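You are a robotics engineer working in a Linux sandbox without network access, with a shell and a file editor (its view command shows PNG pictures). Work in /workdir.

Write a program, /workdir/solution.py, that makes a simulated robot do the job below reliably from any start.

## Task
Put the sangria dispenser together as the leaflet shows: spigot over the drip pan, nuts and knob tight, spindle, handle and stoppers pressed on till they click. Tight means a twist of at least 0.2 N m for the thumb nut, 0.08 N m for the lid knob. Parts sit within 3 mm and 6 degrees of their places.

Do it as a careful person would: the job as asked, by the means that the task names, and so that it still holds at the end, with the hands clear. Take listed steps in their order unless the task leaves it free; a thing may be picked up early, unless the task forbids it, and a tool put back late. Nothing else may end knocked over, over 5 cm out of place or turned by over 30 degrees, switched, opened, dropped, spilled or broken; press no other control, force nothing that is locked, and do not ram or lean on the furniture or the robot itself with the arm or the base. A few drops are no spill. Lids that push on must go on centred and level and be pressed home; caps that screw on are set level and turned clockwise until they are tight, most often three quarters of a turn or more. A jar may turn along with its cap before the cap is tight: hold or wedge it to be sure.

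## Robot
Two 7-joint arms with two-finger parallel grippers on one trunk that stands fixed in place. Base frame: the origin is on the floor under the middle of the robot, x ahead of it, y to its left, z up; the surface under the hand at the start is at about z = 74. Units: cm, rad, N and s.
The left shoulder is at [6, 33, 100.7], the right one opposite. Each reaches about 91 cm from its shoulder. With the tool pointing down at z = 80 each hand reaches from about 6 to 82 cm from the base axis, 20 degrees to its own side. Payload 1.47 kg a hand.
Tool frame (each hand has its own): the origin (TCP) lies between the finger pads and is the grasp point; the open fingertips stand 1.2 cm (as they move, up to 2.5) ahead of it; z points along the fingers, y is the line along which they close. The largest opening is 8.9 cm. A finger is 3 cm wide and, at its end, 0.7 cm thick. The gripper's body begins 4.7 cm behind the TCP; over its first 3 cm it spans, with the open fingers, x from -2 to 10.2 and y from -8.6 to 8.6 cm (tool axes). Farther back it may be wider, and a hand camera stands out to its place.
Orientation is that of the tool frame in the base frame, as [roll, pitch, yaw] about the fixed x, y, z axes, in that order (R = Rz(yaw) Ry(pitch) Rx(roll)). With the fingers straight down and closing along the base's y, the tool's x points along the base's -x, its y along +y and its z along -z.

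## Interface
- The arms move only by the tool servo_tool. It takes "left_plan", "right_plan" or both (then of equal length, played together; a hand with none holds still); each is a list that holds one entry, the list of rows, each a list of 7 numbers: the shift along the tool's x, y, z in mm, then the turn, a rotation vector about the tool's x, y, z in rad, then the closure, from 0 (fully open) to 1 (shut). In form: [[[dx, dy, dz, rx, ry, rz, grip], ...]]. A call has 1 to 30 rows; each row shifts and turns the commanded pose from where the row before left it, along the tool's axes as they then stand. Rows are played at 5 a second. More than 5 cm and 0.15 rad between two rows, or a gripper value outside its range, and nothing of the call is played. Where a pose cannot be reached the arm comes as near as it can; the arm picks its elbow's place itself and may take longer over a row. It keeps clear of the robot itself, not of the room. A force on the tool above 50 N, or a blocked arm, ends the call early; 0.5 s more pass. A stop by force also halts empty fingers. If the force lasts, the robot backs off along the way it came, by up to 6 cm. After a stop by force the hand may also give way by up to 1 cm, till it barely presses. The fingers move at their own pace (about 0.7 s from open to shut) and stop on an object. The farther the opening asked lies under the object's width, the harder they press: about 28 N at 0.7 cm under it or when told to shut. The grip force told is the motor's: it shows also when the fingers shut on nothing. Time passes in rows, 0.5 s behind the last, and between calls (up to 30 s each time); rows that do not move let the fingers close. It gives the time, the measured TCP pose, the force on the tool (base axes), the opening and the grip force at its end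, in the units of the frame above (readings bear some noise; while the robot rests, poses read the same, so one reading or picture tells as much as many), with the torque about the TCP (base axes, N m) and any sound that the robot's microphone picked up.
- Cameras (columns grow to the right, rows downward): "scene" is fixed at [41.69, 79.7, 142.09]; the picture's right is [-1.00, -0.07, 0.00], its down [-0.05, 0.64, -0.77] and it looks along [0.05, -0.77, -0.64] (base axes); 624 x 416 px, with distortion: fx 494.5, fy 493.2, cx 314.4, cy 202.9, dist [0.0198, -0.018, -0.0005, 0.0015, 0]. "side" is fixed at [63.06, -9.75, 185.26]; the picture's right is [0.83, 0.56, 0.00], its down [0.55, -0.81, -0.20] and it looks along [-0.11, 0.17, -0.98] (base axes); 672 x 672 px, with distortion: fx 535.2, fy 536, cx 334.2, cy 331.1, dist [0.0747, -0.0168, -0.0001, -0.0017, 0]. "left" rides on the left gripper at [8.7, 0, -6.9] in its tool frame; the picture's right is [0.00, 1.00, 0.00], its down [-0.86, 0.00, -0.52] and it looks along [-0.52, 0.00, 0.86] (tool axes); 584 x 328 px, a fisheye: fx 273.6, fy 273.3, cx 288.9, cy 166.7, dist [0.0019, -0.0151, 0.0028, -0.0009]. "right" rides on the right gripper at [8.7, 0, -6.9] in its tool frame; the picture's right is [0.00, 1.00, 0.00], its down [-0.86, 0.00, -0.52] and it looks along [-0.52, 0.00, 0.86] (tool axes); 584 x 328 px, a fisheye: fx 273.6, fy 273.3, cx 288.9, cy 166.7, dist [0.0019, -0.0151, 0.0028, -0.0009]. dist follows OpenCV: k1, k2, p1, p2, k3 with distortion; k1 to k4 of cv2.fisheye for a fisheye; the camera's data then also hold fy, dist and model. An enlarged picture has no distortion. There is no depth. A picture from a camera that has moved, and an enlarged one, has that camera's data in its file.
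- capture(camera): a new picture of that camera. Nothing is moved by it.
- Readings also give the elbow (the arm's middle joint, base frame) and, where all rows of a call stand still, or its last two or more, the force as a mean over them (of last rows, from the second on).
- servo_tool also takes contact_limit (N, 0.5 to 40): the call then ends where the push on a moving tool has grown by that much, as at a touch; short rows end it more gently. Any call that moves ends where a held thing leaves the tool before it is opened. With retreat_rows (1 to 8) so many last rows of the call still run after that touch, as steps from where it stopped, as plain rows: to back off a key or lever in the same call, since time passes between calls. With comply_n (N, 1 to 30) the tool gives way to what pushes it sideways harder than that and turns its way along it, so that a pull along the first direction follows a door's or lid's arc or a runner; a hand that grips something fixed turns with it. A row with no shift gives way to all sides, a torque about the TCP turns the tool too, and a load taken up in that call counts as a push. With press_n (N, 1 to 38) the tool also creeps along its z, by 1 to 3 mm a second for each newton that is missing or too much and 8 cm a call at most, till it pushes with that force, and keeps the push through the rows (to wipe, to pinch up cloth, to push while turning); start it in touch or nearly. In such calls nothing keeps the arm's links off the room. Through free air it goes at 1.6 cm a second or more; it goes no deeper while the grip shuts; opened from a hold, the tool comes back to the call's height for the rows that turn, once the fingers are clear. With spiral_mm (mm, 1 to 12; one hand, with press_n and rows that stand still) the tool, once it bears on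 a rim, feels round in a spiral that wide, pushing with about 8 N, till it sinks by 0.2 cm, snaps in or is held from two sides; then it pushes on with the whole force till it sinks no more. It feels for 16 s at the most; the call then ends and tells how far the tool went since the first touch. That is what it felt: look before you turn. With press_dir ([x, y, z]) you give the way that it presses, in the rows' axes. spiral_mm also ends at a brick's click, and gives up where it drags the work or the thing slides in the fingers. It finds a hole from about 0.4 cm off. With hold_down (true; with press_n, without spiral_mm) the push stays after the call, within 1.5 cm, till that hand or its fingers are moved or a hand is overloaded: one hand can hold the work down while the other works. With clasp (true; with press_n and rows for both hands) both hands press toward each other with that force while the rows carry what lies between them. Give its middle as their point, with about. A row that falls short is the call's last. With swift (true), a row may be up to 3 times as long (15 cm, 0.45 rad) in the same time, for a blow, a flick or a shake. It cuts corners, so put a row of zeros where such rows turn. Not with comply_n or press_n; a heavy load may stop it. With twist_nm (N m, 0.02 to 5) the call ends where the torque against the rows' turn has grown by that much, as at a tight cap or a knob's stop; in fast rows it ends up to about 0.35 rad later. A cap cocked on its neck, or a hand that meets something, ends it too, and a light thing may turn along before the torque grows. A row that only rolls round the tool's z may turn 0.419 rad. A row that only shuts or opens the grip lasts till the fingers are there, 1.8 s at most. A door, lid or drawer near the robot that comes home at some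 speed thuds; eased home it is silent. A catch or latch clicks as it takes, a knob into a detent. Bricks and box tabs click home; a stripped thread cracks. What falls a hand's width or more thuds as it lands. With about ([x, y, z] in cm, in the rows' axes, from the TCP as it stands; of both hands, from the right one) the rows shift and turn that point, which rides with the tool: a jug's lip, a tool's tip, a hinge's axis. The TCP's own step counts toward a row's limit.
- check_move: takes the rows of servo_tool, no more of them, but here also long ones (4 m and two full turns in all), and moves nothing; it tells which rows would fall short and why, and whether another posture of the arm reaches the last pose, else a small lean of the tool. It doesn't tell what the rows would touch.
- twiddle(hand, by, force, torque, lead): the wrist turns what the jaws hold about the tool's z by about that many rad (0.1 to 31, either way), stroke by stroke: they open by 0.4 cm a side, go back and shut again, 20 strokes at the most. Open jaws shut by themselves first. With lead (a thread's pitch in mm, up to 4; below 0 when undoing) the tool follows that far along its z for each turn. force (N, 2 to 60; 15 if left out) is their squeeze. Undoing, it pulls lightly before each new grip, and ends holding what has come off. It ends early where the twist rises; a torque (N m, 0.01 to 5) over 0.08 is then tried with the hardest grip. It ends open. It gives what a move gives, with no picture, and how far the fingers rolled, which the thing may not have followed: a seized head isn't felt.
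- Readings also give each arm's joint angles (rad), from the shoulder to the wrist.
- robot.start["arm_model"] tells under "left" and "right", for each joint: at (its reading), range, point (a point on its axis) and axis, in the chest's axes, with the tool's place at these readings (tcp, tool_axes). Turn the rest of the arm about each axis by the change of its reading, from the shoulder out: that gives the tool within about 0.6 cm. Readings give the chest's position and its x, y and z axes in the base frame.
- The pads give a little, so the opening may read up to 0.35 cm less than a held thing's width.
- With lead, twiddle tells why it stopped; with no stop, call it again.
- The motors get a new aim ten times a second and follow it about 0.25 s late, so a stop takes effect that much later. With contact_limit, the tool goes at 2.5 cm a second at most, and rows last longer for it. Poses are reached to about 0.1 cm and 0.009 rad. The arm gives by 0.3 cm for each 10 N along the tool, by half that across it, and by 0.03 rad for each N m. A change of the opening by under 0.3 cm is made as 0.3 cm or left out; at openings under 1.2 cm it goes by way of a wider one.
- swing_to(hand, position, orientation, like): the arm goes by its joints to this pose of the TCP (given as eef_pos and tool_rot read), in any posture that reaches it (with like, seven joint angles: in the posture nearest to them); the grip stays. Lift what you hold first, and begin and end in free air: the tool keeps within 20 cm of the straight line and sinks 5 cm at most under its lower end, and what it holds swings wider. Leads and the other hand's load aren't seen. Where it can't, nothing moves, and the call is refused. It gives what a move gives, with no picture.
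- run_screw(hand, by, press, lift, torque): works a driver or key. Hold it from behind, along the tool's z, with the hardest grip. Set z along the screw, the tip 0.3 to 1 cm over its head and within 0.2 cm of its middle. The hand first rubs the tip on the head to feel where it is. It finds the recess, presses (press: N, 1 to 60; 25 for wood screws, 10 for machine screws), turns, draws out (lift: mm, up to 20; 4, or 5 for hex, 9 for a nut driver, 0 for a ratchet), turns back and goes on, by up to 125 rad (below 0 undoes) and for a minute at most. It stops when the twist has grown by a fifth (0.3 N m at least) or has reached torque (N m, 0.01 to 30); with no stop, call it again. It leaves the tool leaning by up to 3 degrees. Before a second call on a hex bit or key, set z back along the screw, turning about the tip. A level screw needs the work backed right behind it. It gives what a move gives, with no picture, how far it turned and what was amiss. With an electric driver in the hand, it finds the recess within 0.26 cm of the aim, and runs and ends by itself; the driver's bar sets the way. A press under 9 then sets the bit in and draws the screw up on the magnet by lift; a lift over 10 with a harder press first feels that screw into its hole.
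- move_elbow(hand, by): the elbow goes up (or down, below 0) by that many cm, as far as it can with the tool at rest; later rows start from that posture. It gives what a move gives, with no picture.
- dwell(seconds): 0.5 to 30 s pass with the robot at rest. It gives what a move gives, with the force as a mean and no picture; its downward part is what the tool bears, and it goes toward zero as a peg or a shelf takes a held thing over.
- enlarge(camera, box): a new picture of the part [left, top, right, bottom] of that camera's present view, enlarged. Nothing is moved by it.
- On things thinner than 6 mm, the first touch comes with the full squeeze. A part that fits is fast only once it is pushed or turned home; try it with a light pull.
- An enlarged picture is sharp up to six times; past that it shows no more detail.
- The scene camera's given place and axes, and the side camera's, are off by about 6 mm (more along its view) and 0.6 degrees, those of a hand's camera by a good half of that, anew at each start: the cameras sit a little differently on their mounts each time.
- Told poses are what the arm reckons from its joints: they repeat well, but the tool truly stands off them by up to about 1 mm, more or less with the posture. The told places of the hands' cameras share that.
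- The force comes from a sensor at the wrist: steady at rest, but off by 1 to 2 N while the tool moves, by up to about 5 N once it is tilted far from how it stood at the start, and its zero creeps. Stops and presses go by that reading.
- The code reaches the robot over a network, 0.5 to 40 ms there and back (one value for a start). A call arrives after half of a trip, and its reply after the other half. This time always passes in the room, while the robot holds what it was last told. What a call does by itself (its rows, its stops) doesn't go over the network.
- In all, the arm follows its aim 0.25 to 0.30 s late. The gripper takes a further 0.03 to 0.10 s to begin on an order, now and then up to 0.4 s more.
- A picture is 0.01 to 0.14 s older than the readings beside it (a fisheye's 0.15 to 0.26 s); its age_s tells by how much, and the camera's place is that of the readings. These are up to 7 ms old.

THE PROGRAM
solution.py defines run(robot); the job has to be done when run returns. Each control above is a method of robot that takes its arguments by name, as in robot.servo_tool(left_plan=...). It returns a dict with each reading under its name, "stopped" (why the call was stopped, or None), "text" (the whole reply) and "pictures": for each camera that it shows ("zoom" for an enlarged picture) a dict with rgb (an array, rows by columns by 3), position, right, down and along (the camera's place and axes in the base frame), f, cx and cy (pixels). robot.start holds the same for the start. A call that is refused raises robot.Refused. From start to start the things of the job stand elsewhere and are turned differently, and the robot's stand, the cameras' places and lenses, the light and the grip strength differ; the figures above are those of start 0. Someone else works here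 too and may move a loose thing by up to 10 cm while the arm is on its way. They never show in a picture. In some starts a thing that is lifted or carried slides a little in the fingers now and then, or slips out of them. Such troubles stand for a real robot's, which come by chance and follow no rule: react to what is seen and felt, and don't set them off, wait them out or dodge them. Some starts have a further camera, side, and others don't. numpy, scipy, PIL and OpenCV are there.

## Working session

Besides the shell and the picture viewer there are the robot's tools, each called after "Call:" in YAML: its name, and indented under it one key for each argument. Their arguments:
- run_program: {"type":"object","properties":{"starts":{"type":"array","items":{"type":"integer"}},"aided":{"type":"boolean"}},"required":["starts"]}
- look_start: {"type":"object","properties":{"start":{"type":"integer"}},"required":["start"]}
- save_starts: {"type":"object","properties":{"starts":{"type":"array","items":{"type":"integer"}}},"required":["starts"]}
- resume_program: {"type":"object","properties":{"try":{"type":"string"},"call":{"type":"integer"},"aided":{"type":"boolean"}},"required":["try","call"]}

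Start 0 reads:
clock: 0.0
left_eef_pos: [41.09, 21.28, 109.2]
left_tool_rot: [-3.141, -0.002, 3.142]
left_wrist_force: [0.0, 0.0, 0.0]
left_torque: [0.0, 0.0, 0.0]
left_width: 8.87
left_grip_force: 0.0
left_joint angles: [1.063, -0.452, -0.571, 2.037, -0.239, 1.496, -2.585]
left_elbow: [4.2, 42.11, 128.98]
right_eef_pos: [38.55, -7.05, 105.77]
right_tool_rot: [-3.142, 0.0, 3.141]
right_wrist_force: [0.0, 0.0, 0.0]
right_torque: [0.0, 0.0, 0.0]
right_width: 8.87
right_grip_force: 0.1
right_joint angles: [0.644, -0.215, 0.026, 2.007, 0.005, 1.347, -2.473]
right_elbow: [5.0, -33.6, 130.41]
chest position: [0.01, -0.01, 100.7]
chest axes: [[1.0, 0.0, 0.0], [0.0, 1.0, 0.0], [0.0, 0.0, 1.0]]
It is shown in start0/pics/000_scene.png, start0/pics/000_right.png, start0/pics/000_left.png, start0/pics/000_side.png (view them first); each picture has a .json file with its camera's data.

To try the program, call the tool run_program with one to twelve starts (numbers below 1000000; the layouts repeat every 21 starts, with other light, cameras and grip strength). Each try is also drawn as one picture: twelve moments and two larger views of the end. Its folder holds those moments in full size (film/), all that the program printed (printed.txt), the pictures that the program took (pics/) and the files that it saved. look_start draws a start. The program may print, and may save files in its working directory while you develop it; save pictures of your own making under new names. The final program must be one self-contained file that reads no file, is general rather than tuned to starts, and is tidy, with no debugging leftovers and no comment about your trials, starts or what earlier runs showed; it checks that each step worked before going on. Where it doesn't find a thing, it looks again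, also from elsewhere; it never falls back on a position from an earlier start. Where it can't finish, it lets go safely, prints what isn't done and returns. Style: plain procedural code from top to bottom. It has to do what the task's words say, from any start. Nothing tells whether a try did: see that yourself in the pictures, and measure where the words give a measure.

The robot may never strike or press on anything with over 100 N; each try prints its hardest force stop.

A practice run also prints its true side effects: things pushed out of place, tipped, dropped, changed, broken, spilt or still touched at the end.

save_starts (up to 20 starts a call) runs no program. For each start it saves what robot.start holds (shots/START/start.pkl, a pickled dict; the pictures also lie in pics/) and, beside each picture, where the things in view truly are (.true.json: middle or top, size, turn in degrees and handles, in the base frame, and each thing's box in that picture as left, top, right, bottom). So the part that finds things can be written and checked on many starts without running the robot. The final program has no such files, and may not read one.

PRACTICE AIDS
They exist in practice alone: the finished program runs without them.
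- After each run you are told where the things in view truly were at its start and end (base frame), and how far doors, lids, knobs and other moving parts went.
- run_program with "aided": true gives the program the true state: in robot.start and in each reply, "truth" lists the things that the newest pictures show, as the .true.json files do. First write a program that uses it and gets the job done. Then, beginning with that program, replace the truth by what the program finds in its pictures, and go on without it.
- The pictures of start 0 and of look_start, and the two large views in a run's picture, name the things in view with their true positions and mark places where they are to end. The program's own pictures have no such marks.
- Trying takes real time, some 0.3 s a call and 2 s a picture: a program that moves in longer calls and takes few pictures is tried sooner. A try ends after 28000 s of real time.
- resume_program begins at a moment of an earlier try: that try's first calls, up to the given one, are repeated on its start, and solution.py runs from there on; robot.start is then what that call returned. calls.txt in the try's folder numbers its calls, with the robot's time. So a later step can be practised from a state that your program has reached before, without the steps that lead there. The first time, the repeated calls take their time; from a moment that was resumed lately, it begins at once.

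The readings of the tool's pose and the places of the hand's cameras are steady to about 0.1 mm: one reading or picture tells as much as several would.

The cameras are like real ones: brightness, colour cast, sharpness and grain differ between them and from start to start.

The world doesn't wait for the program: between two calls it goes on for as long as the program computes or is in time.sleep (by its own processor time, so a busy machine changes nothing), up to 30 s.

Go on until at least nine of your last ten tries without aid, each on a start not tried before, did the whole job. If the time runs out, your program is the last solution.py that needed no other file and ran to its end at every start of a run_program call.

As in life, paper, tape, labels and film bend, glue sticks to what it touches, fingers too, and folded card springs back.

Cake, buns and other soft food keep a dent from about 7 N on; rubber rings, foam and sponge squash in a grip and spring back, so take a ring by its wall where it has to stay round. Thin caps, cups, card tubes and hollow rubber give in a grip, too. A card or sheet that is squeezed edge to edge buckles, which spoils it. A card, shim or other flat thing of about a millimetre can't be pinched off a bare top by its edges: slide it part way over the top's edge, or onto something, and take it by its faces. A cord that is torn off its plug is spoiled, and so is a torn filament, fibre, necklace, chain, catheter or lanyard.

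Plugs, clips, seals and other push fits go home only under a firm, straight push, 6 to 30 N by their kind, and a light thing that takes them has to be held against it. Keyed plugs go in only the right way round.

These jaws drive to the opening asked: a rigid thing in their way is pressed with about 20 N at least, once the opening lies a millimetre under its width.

```bash
cd /workdir; ls -laR . | head -50; for f in start0/pics/*.json; do echo $f; cat $f; echo; done; nproc; free -g; python3 -V; pip list 2>/dev/null
```

```text
.:
total 16
drwxr-xr-x  4 agent agent 4096 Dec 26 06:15 .
drwxr-xr-x 22 root  root  4096 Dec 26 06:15 ..
drwxr-xr-x  2 agent agent 4096 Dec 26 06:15 pics
drwxr-xr-x  3 agent agent 4096 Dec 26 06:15 start0

./pics:
total 8
drwxr-xr-x 2 agent agent 4096 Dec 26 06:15 .
drwxr-xr-x 4 agent agent 4096 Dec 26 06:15 ..

./start0:
total 12
drwxr-xr-x 3 agent agent 4096 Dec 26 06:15 .
drwxr-xr-x 4 agent agent 4096 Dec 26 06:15 ..
drwxr-xr-x 2 agent agent 4096 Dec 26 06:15 pics

./start0/pics:
total 1488
drwxr-xr-x 2 agent agent   4096 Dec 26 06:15 .
drwxr-xr-x 3 agent agent   4096 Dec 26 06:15 ..
-rw-r--r-- 1 agent agent    269 Jan  1  1970 000_left.json
-rw-r--r-- 1 agent agent 266221 Jan  1  1970 000_left.png
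-rw-r--r-- 1 agent agent    272 Jan  1  1970 000_right.json
-rw-r--r-- 1 agent agent 256441 Jan  1  1970 000_right.png
-rw-r--r-- 1 agent agent    274 Jan  1  1970 000_scene.json
-rw-r--r-- 1 agent agent 381356 Jan  1  1970 000_scene.png
-rw-r--r-- 1 agent agent    275 Jan  1  1970 000_side.json
-rw-r--r-- 1 agent agent 589427 Jan  1  1970 000_side.png
start0/pics/000_left.json
{"position": [32.37, 21.33, 116.12], "right": [-0.0, 1.0, -0.0011], "down": [0.8565, 0.0005, 0.5162], "along": [0.5162, -0.0009, -0.8565], "f": 273.6, "cx": 288.9, "cy": 166.7, "fy": 273.3, "dist": [0.0019, -0.0151, 0.0028, -0.0009], "model": "fisheye", "age_s": 0.256}
start0/pics/000_right.json
{"position": [29.81, -6.97, 112.69], "right": [-0.0003, 1.0, -0.0011], "down": [0.8558, 0.0008, 0.5173], "along": [0.5173, -0.0008, -0.8558], "f": 273.6, "cx": 288.9, "cy": 166.7, "fy": 273.3, "dist": [0.0019, -0.0151, 0.0028, -0.0009], "model": "fisheye", "age_s": 0.186}
start0/pics/000_scene.json
{"position": [41.69, 79.7, 142.09], "right": [-0.9975, -0.0712, 0.0], "down": [-0.0455, 0.6372, -0.7693], "along": [0.0548, -0.7674, -0.6388], "f": 494.5, "cx": 314.4, "cy": 202.9, "fy": 493.2, "dist": [0.0198, -0.018, -0.0005, 0.0015, 0], "model": "radial", "age_s": 0.049}
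start0/pics/000_side.json
{"position": [63.06, -9.75, 185.26], "right": [0.8295, 0.5584, 0.0], "down": [0.5468, -0.8123, -0.2028], "along": [-0.1132, 0.1682, -0.9792], "f": 535.2, "cx": 334.2, "cy": 331.1, "fy": 536.0, "dist": [0.0747, -0.0168, -0.0001, -0.0017, 0], "model": "radial", "age_s": 0.041}
2
               total        used        free      shared  buff/cache   available
Mem:               3           0           3           0           0           3
Swap:              0           0           0
Python 3.13.15
```

View /workdir/start0/pics/000_scene.png

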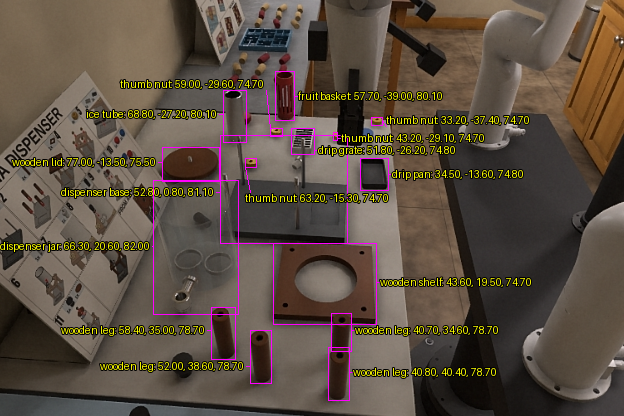

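View /workdir/start0/pics/000_side.png

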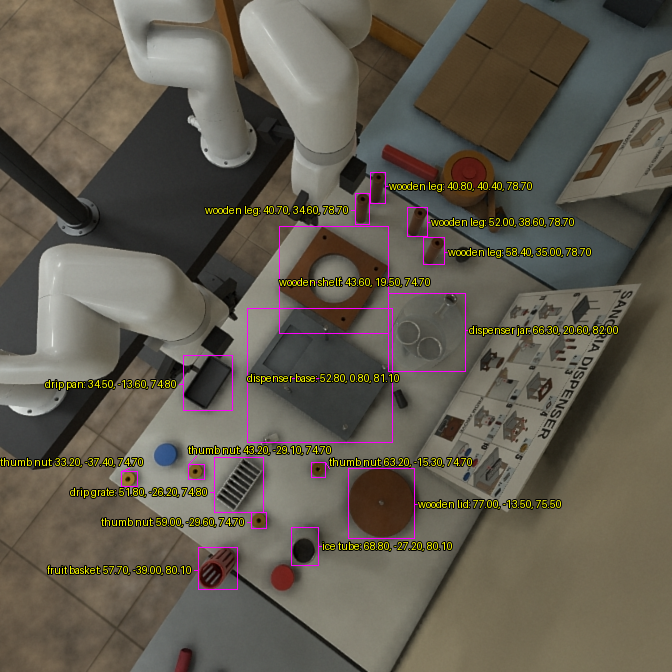

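View /workdir/start0/pics/000_left.png

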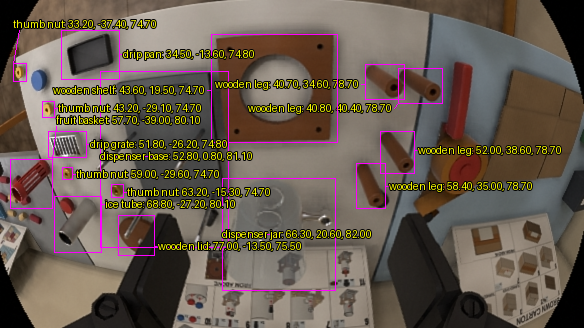

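View /workdir/start0/pics/000_right.png

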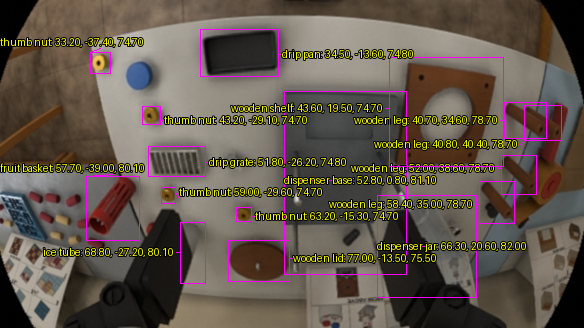

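Call:
save_starts:
  starts: [0,1,2,3,4,5,6,7,8,9,10,11,12,13,14,15,16,17,18,19]

```text
shots/0: start.pkl, pics/000_scene.true.json, pics/000_right.true.json, pics/000_left.true.json, pics/000_side.true.json
shots/1: start.pkl, pics/000_scene.true.json, pics/000_right.true.json, pics/000_left.true.json, pics/000_side.true.json
shots/2: start.pkl, pics/000_scene.true.json, pics/000_right.true.json, pics/000_left.true.json, pics/000_side.true.json
shots/3: start.pkl, pics/000_scene.true.json, pics/000_right.true.json, pics/000_left.true.json, pics/000_side.true.json
shots/4: start.pkl, pics/000_scene.true.json, pics/000_right.true.json, pics/000_left.true.json, pics/000_side.true.json
shots/5: start.pkl, pics/000_scene.true.json, pics/000_right.true.json, pics/000_left.true.json, pics/000_side.true.json
shots/6: start.pkl, pics/000_scene.true.json, pics/000_right.true.json, pics/000_left.true.json, pics/000_side.true.json
shots/7: start.pkl, pics/000_scene.true.json, pics/000_right.true.json, pics/000_left.true.json, pics/000_side.true.json
shots/8: start.pkl, pics/000_scene.true.json, pics/000_right.true.json, pics/000_left.true.json, pics/000_side.true.json
shots/9: start.pkl, pics/000_scene.true.json, pics/000_right.true.json, pics/000_left.true.json, pics/000_side.true.json
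shots/10: start.pkl, pics/000_scene.true.json, pics/000_right.true.json, pics/000_left.true.json, pics/000_side.true.json
shots/11: start.pkl, pics/000_scene.true.json, pics/000_right.true.json, pics/000_left.true.json, pics/000_side.true.json
shots/12: start.pkl, pics/000_scene.true.json, pics/000_right.true.json, pics/000_left.true.json, pics/000_side.true.json
shots/13: start.pkl, pics/000_scene.true.json, pics/000_right.true.json, pics/000_left.true.json, pics/000_side.true.json
shots/14: start.pkl, pics/000_scene.true.json, pics/000_right.true.json, pics/000_left.true.json, pics/000_side.true.json
shots/15: start.pkl, pics/000_scene.true.json, pics/000_right.true.json, pics/000_left.true.json, pics/000_side.true.json
shots/16: start.pkl, pics/000_scene.true.json, pics/000_right.true.json, pics/000_left.true.json, pics/000_side.true.json
shots/17: start.pkl, pics/000_scene.true.json, pics/000_right.true.json, pics/000_left.true.json, pics/000_side.true.json
shots/18: start.pkl, pics/000_scene.true.json, pics/000_right.true.json, pics/000_left.true.json, pics/000_side.true.json
shots/19: start.pkl, pics/000_scene.true.json, pics/000_right.true.json, pics/000_left.true.json, pics/000_side.true.json
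```

```bash
cd /workdir; ls shots/0 shots/0/pics; cat shots/0/pics/000_side.true.json; echo; python3 -c "
import pickle
s=pickle.load(open('shots/0/start.pkl','rb'))
for k,v in s.items():
    if k=='pictures':
        for c,p in v.items(): print(c,{a:(b if a!='rgb' else b.shape) for a,b in p.items()})
    else: print(k,v)
"; python3 -c "import numpy,scipy,cv2,PIL; print(numpy.__version__,scipy.__version__,cv2.__version__,PIL.__version__)"; which gcc g++ cc; python3 -c "import matplotlib"; python3 -c "import torch"; python3 -c "import sklearn"
```

```text
shots/0:
pics
start.pkl

shots/0/pics:
000_left.json
000_left.png
000_left.true.json
000_right.json
000_right.png
000_right.true.json
000_scene.json
000_scene.png
000_scene.true.json
000_side.json
000_side.png
000_side.true.json
{"time_s": 0.0, "things": [{"name": "dispenser base", "centre": [52.8, 0.8, 81.1], "size": [17.0, 24.5, 14.3], "yaw": -90.0, "tilt": 0, "foot_top_z": [74.0, 88.3], "box": [247, 308, 392, 442]}, {"name": "wooden leg", "centre": [40.8, 40.4, 78.7], "size": [2.5, 2.6, 9.5], "yaw": 0.0, "tilt": 0, "foot_top_z": [74.0, 83.5], "box": [370, 172, 385, 203]}, {"name": "wooden leg", "centre": [58.4, 35.0, 78.7], "size": [2.5, 2.6, 9.5], "yaw": -16.0, "tilt": 0, "foot_top_z": [74.0, 83.5], "box": [423, 237, 444, 264]}, {"name": "wooden leg", "centre": [52.0, 38.6, 78.7], "size": [2.5, 2.6, 9.5], "yaw": 151.0, "tilt": 0, "foot_top_z": [74.0, 83.5], "box": [407, 207, 427, 236]}, {"name": "wooden leg", "centre": [40.7, 34.6, 78.7], "size": [2.5, 2.6, 9.5], "yaw": 6.0, "tilt": 0, "foot_top_z": [74.0, 83.5], "box": [355, 193, 369, 224]}, {"name": "wooden shelf", "centre": [43.6, 19.5, 74.7], "size": [17.0, 17.0, 1.4], "yaw": -89.0, "tilt": 0, "foot_top_z": [74.0, 75.4], "box": [279, 226, 388, 333]}, {"name": "drip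 pan", "centre": [34.5, -13.6, 74.8], "size": [10.0, 5.6, 1.6], "yaw": -87.0, "tilt": 0, "foot_top_z": [74.0, 75.6], "box": [183, 355, 232, 410]}, {"name": "drip grate", "centre": [51.8, -26.2, 74.8], "size": [9.2, 4.8, 1.6], "yaw": 89.0, "tilt": 0, "foot_top_z": [74.0, 75.6], "box": [214, 457, 263, 512]}, {"name": "dispenser jar", "centre": [66.3, 20.6, 82.0], "size": [12.4, 18.1, 16.0], "yaw": 176.0, "tilt": 0, "foot_top_z": [74.0, 90.0], "box": [388, 293, 465, 371]}, {"name": "ice tube", "centre": [68.8, -27.2, 80.1], "size": [4.4, 4.4, 12.2], "yaw": 48.0, "tilt": 0, "foot_top_z": [74.0, 86.2], "box": [291, 527, 318, 565]}, {"name": "fruit basket", "centre": [57.7, -39.0, 80.1], "size": [4.4, 4.4, 12.2], "yaw": 8.0, "tilt": 0, "foot_top_z": [74.0, 86.2], "box": [198, 547, 237, 589]}, {"name": "wooden lid", "centre": [77.0, -13.5, 75.5], "size": [12.8, 12.8, 3.0], "yaw": -74.0, "tilt": 0, "foot_top_z": [74.0, 77.0], "box": [348, 468, 414, 538]}, {"name": "thumb nut", "centre": [63.2, -15.3, 74.7], "size": [2.7, 2.7, 1.4], "yaw": 114.0, "tilt": 0, "foot_top_z": [74.0, 75.4], "box": [311, 462, 325, 477]}, {"name": "thumb nut", "centre": [33.2, -37.4, 74.7], "size": [2.7, 2.7, 1.4], "yaw": -61.0, "tilt": 0, "foot_top_z": [74.0, 75.4], "box": [121, 471, 137, 486]}, {"name": "thumb nut", "centre": [43.2, -29.1, 74.7], "size": [2.7, 2.7, 1.4], "yaw": 165.0, "tilt": 0, "foot_top_z": [74.0, 75.4], "box": [188, 464, 204, 479]}, {"name": "thumb nut", "centre": [59.0, -29.6, 74.7], "size": [2.7, 2.7, 1.4], "yaw": 29.0, "tilt": 0, "foot_top_z": [74.0, 75.4], "box": [251, 512, 266, 528]}]}
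stopped None
text clock: 0.0
left_eef_pos: [41.09, 21.28, 109.2]
left_tool_rot: [-3.141, -0.002, 3.142]
left_wrist_force: [0.0, 0.0, 0.0]
left_torque: [0.0, 0.0, 0.0]
left_width: 8.87
left_grip_force: 0.0
left_joint angles: [1.063, -0.452, -0.571, 2.037, -0.239, 1.496, -2.585]
left_elbow: [4.2, 42.11, 128.98]
right_eef_pos: [38.55, -7.05, 105.77]
right_tool_rot: [-3.142, 0.0, 3.141]
right_wrist_force: [0.0, 0.0, 0.0]
right_torque: [0.0, 0.0, 0.0]
right_width: 8.87
right_grip_force: 0.1
right_joint angles: [0.644, -0.215, 0.026, 2.007, 0.005, 1.347, -2.473]
right_elbow: [5.0, -33.6, 130.41]
chest position: [0.01, -0.01, 100.7]
chest axes: [[1.0, 0.0, 0.0], [0.0, 1.0, 0.0], [0.0, 0.0, 1.0]]
clock 0.0
left_eef_pos [41.09, 21.28, 109.2]
left_tool_rot [-3.141, -0.002, 3.142]
left_wrist_force [0.0, 0.0, 0.0]
left_torque [0.0, 0.0, 0.0]
left_width 8.87
left_grip_force 0.0
left_joint angles [1.063, -0.452, -0.571, 2.037, -0.239, 1.496, -2.585]
left_elbow [4.2, 42.11, 128.98]
right_eef_pos [38.55, -7.05, 105.77]
right_tool_rot [-3.142, 0.0, 3.141]
right_wrist_force [0.0, 0.0, 0.0]
right_torque [0.0, 0.0, 0.0]
right_width 8.87
right_grip_force 0.1
right_joint angles [0.644, -0.215, 0.026, 2.007, 0.005, 1.347, -2.473]
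right_elbow [5.0, -33.6, 130.41]
chest position [0.01, -0.01, 100.7]
chest axes [[1.0, 0.0, 0.0], [0.0, 1.0, 0.0], [0.0, 0.0, 1.0]]
scene {'position': array([ 41.69,  79.7 , 142.09]), 'right': array([-0.9975, -0.0712,  0.    ]), 'down': array([-0.0455,  0.6372, -0.7693]), 'along': array([ 0.0548, -0.7674, -0.6388]), 'f': 494.5, 'cx': 314.4, 'cy': 202.9, 'fy': 493.2, 'dist': array([ 0.0198, -0.018 , -0.0005,  0.0015,  0.    ]), 'model': 'radial', 'age_s': 0.049, 'rgb': (416, 624, 3)}
right {'position': array([ 29.81,  -6.97, 112.69]), 'right': array([-3.0e-04,  1.0e+00, -1.1e-03]), 'down': array([8.558e-01, 8.000e-04, 5.173e-01]), 'along': array([ 5.173e-01, -8.000e-04, -8.558e-01]), 'f': 273.6, 'cx': 288.9, 'cy': 166.7, 'fy': 273.3, 'dist': array([ 0.0019, -0.0151,  0.0028, -0.0009]), 'model': 'fisheye', 'age_s': 0.186, 'rgb': (328, 584, 3)}
left {'position': array([ 32.37,  21.33, 116.12]), 'right': array([-0.    ,  1.    , -0.0011]), 'down': array([8.565e-01, 5.000e-04, 5.162e-01]), 'along': array([ 0.5162, -0.0009, -0.8565]), 'f': 273.6, 'cx': 288.9, 'cy': 166.7, 'fy': 273.3, 'dist': array([ 0.0019, -0.0151,  0.0028, -0.0009]), 'model': 'fisheye', 'age_s': 0.256, 'rgb': (328, 584, 3)}
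side {'position': array([ 63.06,  -9.75, 185.26]), 'right': array([0.8295, 0.5584, 0.    ]), 'down': array([ 0.5468, -0.8123, -0.2028]), 'along': array([-0.1132,  0.1682, -0.9792]), 'f': 535.2, 'cx': 334.2, 'cy': 331.1, 'fy': 536.0, 'dist': array([ 0.0747, -0.0168, -0.0001, -0.0017,  0.    ]), 'model': 'radial', 'age_s': 0.041, 'rgb': (672, 672, 3)}
arm_model {'left': {'at': [1.06273, -0.45134, -0.5716, 2.03645, -0.23876, 1.4954, -2.58553], 'range': [[-3.05433, 3.05433], [-2.02458, 2.05949], [-3.05433, 3.05433], [-0.05236, 3.15905], [-3.05433, 3.05433], [-1.65806, 3.10669], [-3.05433, 3.05433]], 'point': [[6.0, 33.0, 0.0], [6.0, 33.0, 0.0], [-0.22, 44.17, 26.37], [4.2, 42.08, 28.29], [34.65, 25.29, 33.19], [34.65, 25.29, 33.19], [41.09, 21.28, 23.48]], 'axis': [[0.0, 0.0, -1.0], [0.8737, 0.4865, 0.0], [0.2122, -0.3811, -0.8998], [0.498, 0.8344, -0.236], [-0.8466, 0.5268, 0.0763], [0.5284, 0.849, -0.0001], [0.0009, -0.0004, 1.0]], 'slides': [False, False, False, False, False, False, False], 'tcp': [41.08, 21.28, 8.5], 'tool_axes': [[-1.0, 0.0005, 0.0009], [0.0005, 1.0, 0.0004], [-0.0009, 0.0004, -1.0]]}, 'right': {'at': [0.64403, -0.2145, 0.02653, 2.00765, 0.00541, 1.34809, -2.47261], 'range': [[-3.05433, 3.05433], [-2.02458, 2.05949], [-3.05433, 3.05433], [-0.05236, 3.15905], [-3.05433, 3.05433], [-1.65806, 3.10669], [-3.05433, 3.05433]], 'point': [[6.0, -33.0, 0.0], [6.0, -33.0, 0.0], [1.01, -36.75, 28.63], [5.03, -33.56, 29.75], [32.56, -11.75, 29.75], [32.56, -11.75, 29.75], [38.53, -7.04, 20.06]], 'axis': [[0.0, 0.0, 1.0], [-0.6004, 0.7997, 0.0], [-0.1703, -0.1278, 0.9771], [-0.6208, 0.7839, -0.0056], [0.7654, 0.6046, -0.2205], [-0.6199, 0.7847, -0.0003], [0.0005, 0.0, -1.0]], 'slides': [False, False, False, False, False, False, False], 'tcp': [38.53, -7.04, 5.08], 'tool_axes':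 [[-1.0, 0.0004, -0.0005], [0.0004, 1.0, 0.0], [0.0005, 0.0, -1.0]]}}
2.3.5 1.16.1 4.12.0 12.3.0which: no gcc in (/usr/local/sbin:/usr/local/bin:/usr/sbin:/usr/bin:/sbin:/bin)
which: no g++ in (/usr/local/sbin:/usr/local/bin:/usr/sbin:/usr/bin:/sbin:/bin)
which: no cc in (/usr/local/sbin:/usr/local/bin:/usr/sbin:/usr/bin:/sbin:/bin)
Traceback (most recent call last):
  File "<string>", line 1, in <module>
    import matplotlib
ModuleNotFoundError: No module named 'matplotlib'
Traceback (most recent call last):
  File "<string>", line 1, in <module>
    import torch
ModuleNotFoundError: No module named 'torch'
Traceback (most recent call last):
  File "<string>", line 1, in <module>
    import sklearn
ModuleNotFoundError: No module named 'sklearn'
```

```bash
cd /workdir; cat > solution.py <<'EOF'
def run(robot):
    for box in ([420,280,650,510],[500,280,630,410],[430,380,560,510],[460,330,590,460]):
        r=robot.enlarge(camera="side",box=box)
        print(r["text"])
        print({k:(v if k!='rgb' else v.shape) for k,v in r["pictures"]["zoom"].items()})
    for box in ([0,70,200,370],[140,170,260,330],[210,100,360,250],[150,60,320,190],[150,290,380,410]):
        r=robot.enlarge(camera="scene",box=box)
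        print({k:(v if k!='rgb' else v.shape) for k,v in r["pictures"]["zoom"].items()})
    for box in ([380,280,490,390],[240,300,400,460],[100,420,330,600],[340,440,440,540]):
        r=robot.enlarge(camera="side",box=box)
EOF
```

```text
(no output)
```

Call:
run_program:
  starts: [0]
  aided: true

```text
start 0: the program ran to its end; ended at 1 s after 13 calls; force stops 0; side effects: none; picture: runs/002_start0/film.png
truly, at the start (base frame, cm): dispenser base middle [52.8, 0.8, 81.1], turned -90.0 degrees; wooden leg middle [40.8, 40.4, 78.7], turned 0.0 degrees; wooden leg middle [58.4, 35.0, 78.7], turned -16.0 degrees; wooden leg middle [52.0, 38.6, 78.7], turned 151.0 degrees; wooden leg middle [40.7, 34.6, 78.7], turned 6.0 degrees; wooden shelf middle [43.6, 19.5, 74.7], turned -89.0 degrees; drip pan middle [34.5, -13.6, 74.8], turned -87.0 degrees; drip grate middle [51.8, -26.2, 74.8], turned 89.0 degrees; dispenser jar middle [66.3, 20.6, 82.0], turned 176.0 degrees; ice tube middle [68.8, -27.2, 80.1], turned 48.0 degrees; fruit basket middle [57.7, -39.0, 80.1], turned 8.0 degrees; wooden lid middle [77.0, -13.5, 75.5], turned -74.0 degrees; thumb nut middle [63.2, -15.3, 74.7], turned 114.0 degrees; thumb nut middle [33.2, -37.4, 74.7], turned -61.0 degrees; thumb nut middle [43.2, -29.1, 74.7], turned 165.0 degrees; thumb nut middle [59.0, -29.6, 74.7], turned 29.0 degrees
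truly, at the end (base frame, cm): dispenser base middle [52.8, 0.8, 81.1], turned -90.0 degrees; wooden leg middle [40.8, 40.4, 78.7], turned 0.0 degrees; wooden leg middle [58.4, 35.0, 78.7], turned -16.0 degrees; wooden leg middle [52.0, 38.6, 78.7], turned 151.0 degrees; wooden leg middle [40.7, 34.6, 78.7], turned 6.0 degrees; wooden shelf middle [43.6, 19.5, 74.7], turned -89.0 degrees; drip pan middle [34.5, -13.6, 74.8], turned -87.0 degrees; drip grate middle [51.8, -26.2, 74.8], turned 89.0 degrees; dispenser jar middle [66.3, 20.6, 82.0], turned 176.0 degrees; ice tube middle [68.8, -27.2, 80.1], turned 48.0 degrees; fruit basket middle [57.7, -39.0, 80.1], turned 8.0 degrees; wooden lid middle [77.0, -13.5, 75.5], turned -74.0 degrees; thumb nut middle [63.2, -15.3, 74.7], turned 114.0 degrees; thumb nut middle [33.2, -37.4, 74.7], turned -61.0 degrees; thumb nut middle [43.2, -29.1, 74.7], turned 165.0 degrees; thumb nut middle [59.0, -29.6, 74.7], turned 29.0 degrees
2.95 times; it has an f, cx and cy of its own
{'position': array([ 63.06,  -9.75, 185.26]), 'right': array([0.8295, 0.5584, 0.    ]), 'down': array([ 0.5468, -0.8123, -0.2028]), 'along': array([-0.1132,  0.1682, -0.9792]), 'f': 1577.9, 'cx': -245.7, 'cy': 150.1, 'age_s': 0.091, 'rgb': (672, 672, 3)}
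5.21 times; it has an f, cx and cy of its own
{'position': array([ 63.06,  -9.75, 185.26]), 'right': array([0.8295, 0.5584, 0.    ]), 'down': array([ 0.5468, -0.8123, -0.2028]), 'along': array([-0.1132,  0.1682, -0.9792]), 'f': 2789.7, 'cx': -850.7, 'cy': 264.1, 'age_s': 0.065, 'rgb': (672, 672, 3)}
5.22 times; it has an f, cx and cy of its own
{'position': array([ 63.06,  -9.75, 185.26]), 'right': array([0.8295, 0.5584, 0.    ]), 'down': array([ 0.5468, -0.8123, -0.2028]), 'along': array([-0.1132,  0.1682, -0.9792]), 'f': 2794.9, 'cx': -495.4, 'cy': -252.0, 'age_s': 0.048, 'rgb': (672, 672, 3)}
5.21 times; it has an f, cx and cy of its own
{'position': array([ 63.06,  -9.75, 185.26]), 'right': array([0.8295, 0.5584, 0.    ]), 'down': array([ 0.5468, -0.8123, -0.2028]), 'along': array([-0.1132,  0.1682, -0.9792]), 'f': 2789.7, 'cx': -647.7, 'cy': 5.7, 'age_s': 0.088, 'rgb': (672, 672, 3)}
{'position': array([ 41.69,  79.7 , 142.09]), 'right': array([-0.9975, -0.0712,  0.    ]), 'down': array([-0.0455,  0.6372, -0.7693]), 'along': array([ 0.0548, -0.7674, -0.6388]), 'f': 681.5, 'cx': 448.1, 'cy': 183.2, 'age_s': 0.08, 'rgb': (414, 624, 3)}
{'position': array([ 41.69,  79.7 , 142.09]), 'right': array([-0.9975, -0.0712,  0.    ]), 'down': array([-0.0455,  0.6372, -0.7693]), 'along': array([ 0.0548, -0.7674, -0.6388]), 'f': 1276.4, 'cx': 607.0, 'cy': 85.1, 'age_s': 0.043, 'rgb': (414, 624, 3)}
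{'position': array([ 41.69,  79.7 , 142.09]), 'right': array([-0.9975, -0.0712,  0.    ]), 'down': array([-0.0455,  0.6372, -0.7693]), 'along': array([ 0.0548, -0.7674, -0.6388]), 'f': 1362.4, 'cx': 393.0, 'cy': 283.7, 'age_s': 0.083, 'rgb': (414, 624, 3)}
{'position': array([ 41.69,  79.7 , 142.09]), 'right': array([-0.9975, -0.0712,  0.    ]), 'down': array([-0.0455,  0.6372, -0.7693]), 'along': array([ 0.0548, -0.7674, -0.6388]), 'f': 1572.5, 'cx': 564.4, 'cy': 454.7, 'age_s': 0.047, 'rgb': (414, 624, 3)}
{'position': array([ 41.69,  79.7 , 142.09]), 'right': array([-0.9975, -0.0712,  0.    ]), 'down': array([-0.0455,  0.6372, -0.7693]), 'along': array([ 0.0548, -0.7674, -0.6388]), 'f': 1343.0, 'cx': 446.2, 'cy': -171.9, 'age_s': 0.087, 'rgb': (414, 624, 3)}
```

```bash
cd /workdir; ls -R runs | head -60; cat runs/002_start0/calls.txt
```

```text
runs:
002_start0

runs/002_start0:
calls.txt
film
film.png
pics
printed.txt
solution.py

runs/002_start0/film:
00_0s.png
01_0s.png
02_0s.png
03_0s.png
04_0s.png
05_0s.png
06_1s.png
07_1s.png
08_1s.png
09_1s.png
10_1s.png
11_1s.png

runs/002_start0/pics:
000_left.json
000_left.png
000_right.json
000_right.png
000_scene.json
000_scene.png
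000_side.json
000_side.png
001_zoom.json
001_zoom.png
002_zoom.json
002_zoom.png
003_zoom.json
003_zoom.png
004_zoom.json
004_zoom.png
005_zoom.json
005_zoom.png
006_zoom.json
006_zoom.png
007_zoom.json
007_zoom.png
008_zoom.json
008_zoom.png
009_zoom.json
009_zoom.png
010_zoom.json
010_zoom.png
011_zoom.json
011_zoom.png
012_zoom.json
012_zoom.png
013_zoom.json
013_zoom.png
1 0.1 s enlarge
2 0.1 s enlarge
3 0.1 s enlarge
4 0.2 s enlarge
5 0.2 s enlarge
6 0.3 s enlarge
7 0.3 s enlarge
8 0.3 s enlarge
9 0.4 s enlarge
10 0.4 s enlarge
11 0.5 s enlarge
12 0.5 s enlarge
13 0.5 s enlarge
```

```bash
cd /workdir; mkdir -p tmp; cat > rect.py <<'EOF'
import cv2,numpy as np
im=cv2.imread('runs/002_start0/pics/001_zoom.png')
cv2.imwrite('tmp/a.png',cv2.resize(im,None,fx=1.5,fy=1.5,interpolation=cv2.INTER_CUBIC))
EOF
python3 rect.py
```

```text
(no output)
```

View /workdir/tmp/a.png

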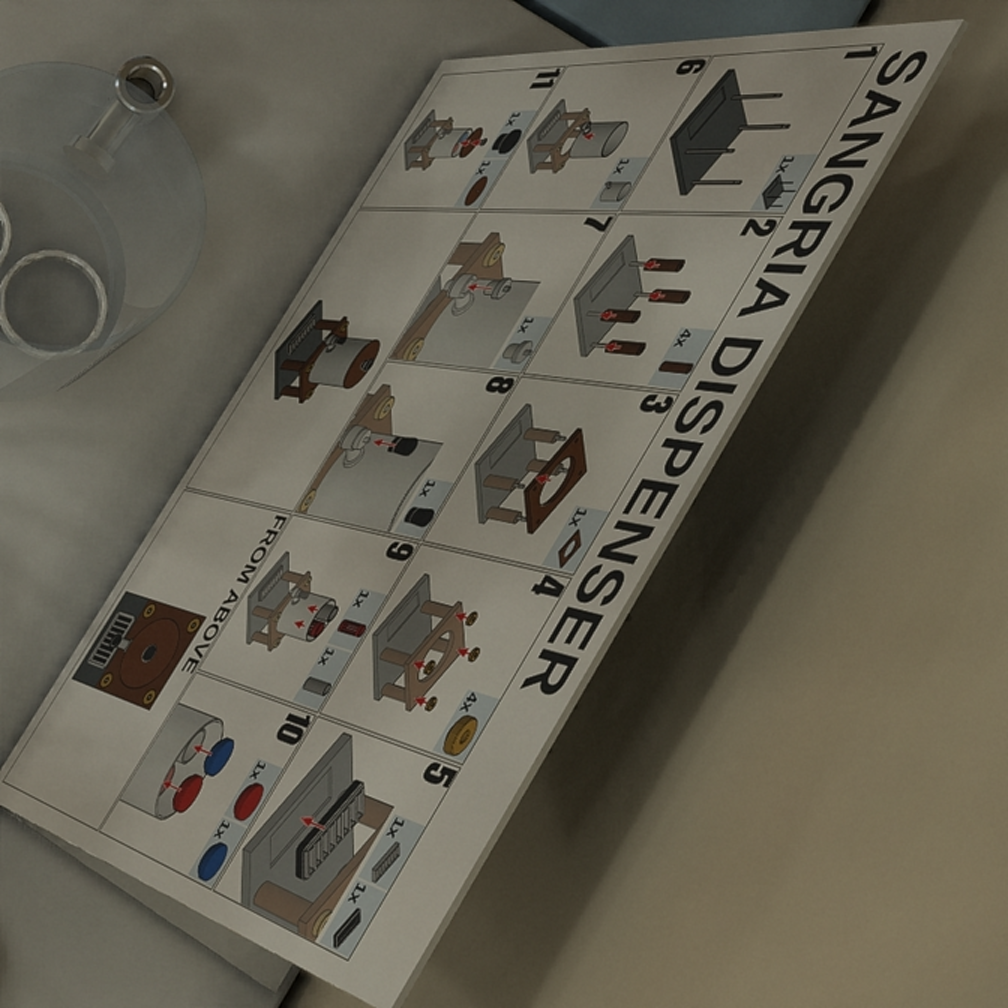

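View /workdir/runs/002_start0/film.png

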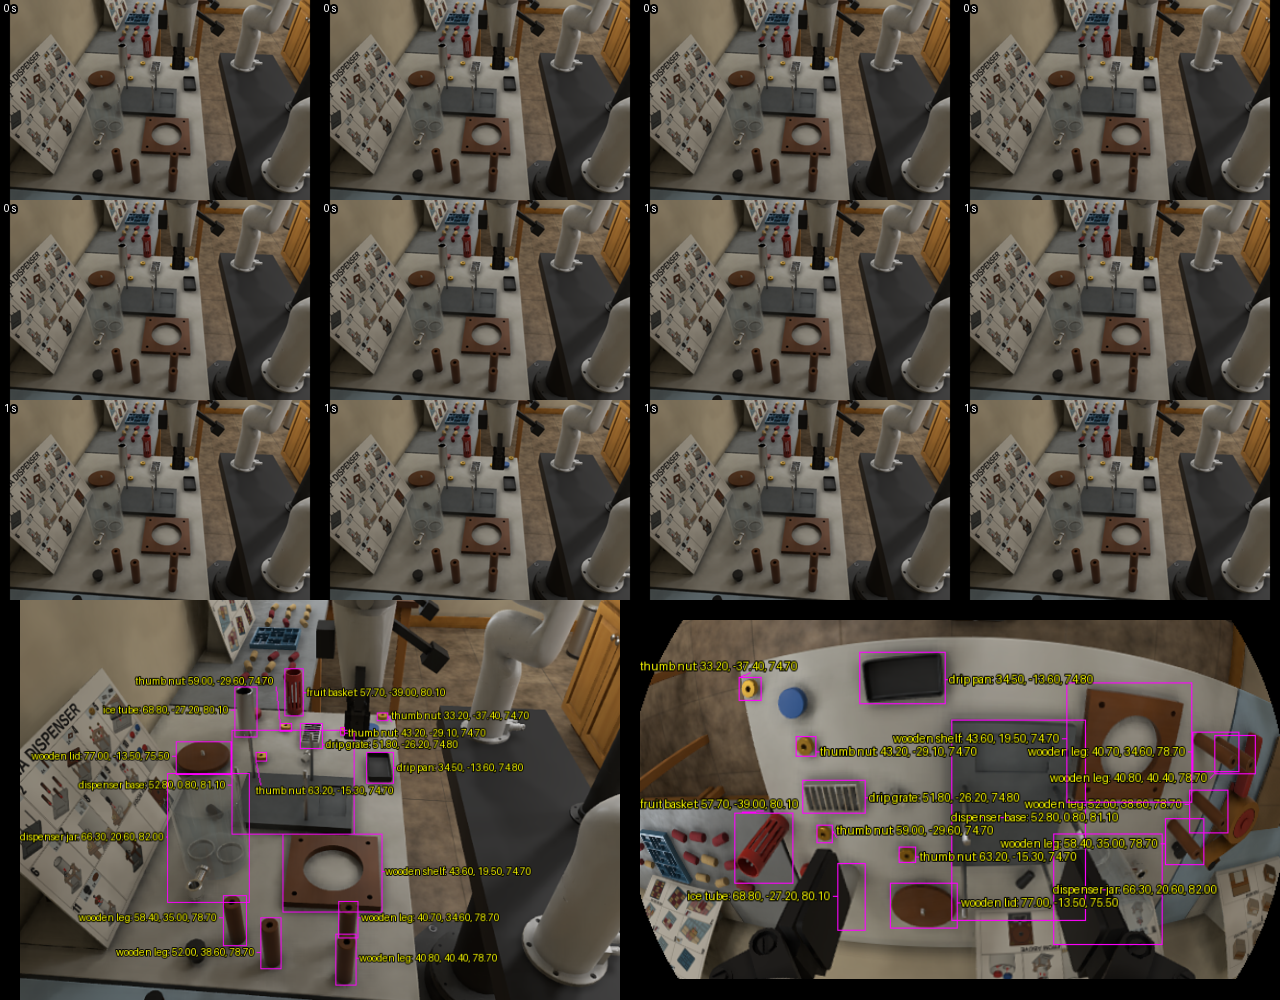

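```bash
cd /workdir; cat > mont.py <<'EOF'
import sys,cv2,numpy as np
# usage: mont.py out cols scale files...
out=sys.argv[1]; cols=int(sys.argv[2]); sc=float(sys.argv[3])
ims=[]
for f in sys.argv[4:]:
    im=cv2.imread(f)
    if sc!=1: im=cv2.resize(im,None,fx=sc,fy=sc,interpolation=cv2.INTER_AREA if sc<1 else cv2.INTER_CUBIC)
    lab='/'.join(f.split('/')[-3::2]) if f.count('/')>=2 else f
    cv2.putText(im,lab,(3,12),cv2.FONT_HERSHEY_SIMPLEX,0.4,(0,255,255),1)
    ims.append(im)
h=max(i.shape[0] for i in ims); w=max(i.shape[1] for i in ims)
rows=(len(ims)+cols-1)//cols
M=np.zeros((rows*h,cols*w,3),np.uint8)
for k,i in enumerate(ims):
    M[(k//cols)*h:(k//cols)*h+i.shape[0],(k%cols)*w:(k%cols)*w+i.shape[1]]=i
cv2.imwrite(out,M)
EOF
P=runs/002_start0/pics; python3 mont.py tmp/a.png 2 1 $P/01[0-3]_zoom.png; python3 mont.py tmp/b.png 2 1 $P/00[6-9]_zoom.png
```

```text
(no output)
```

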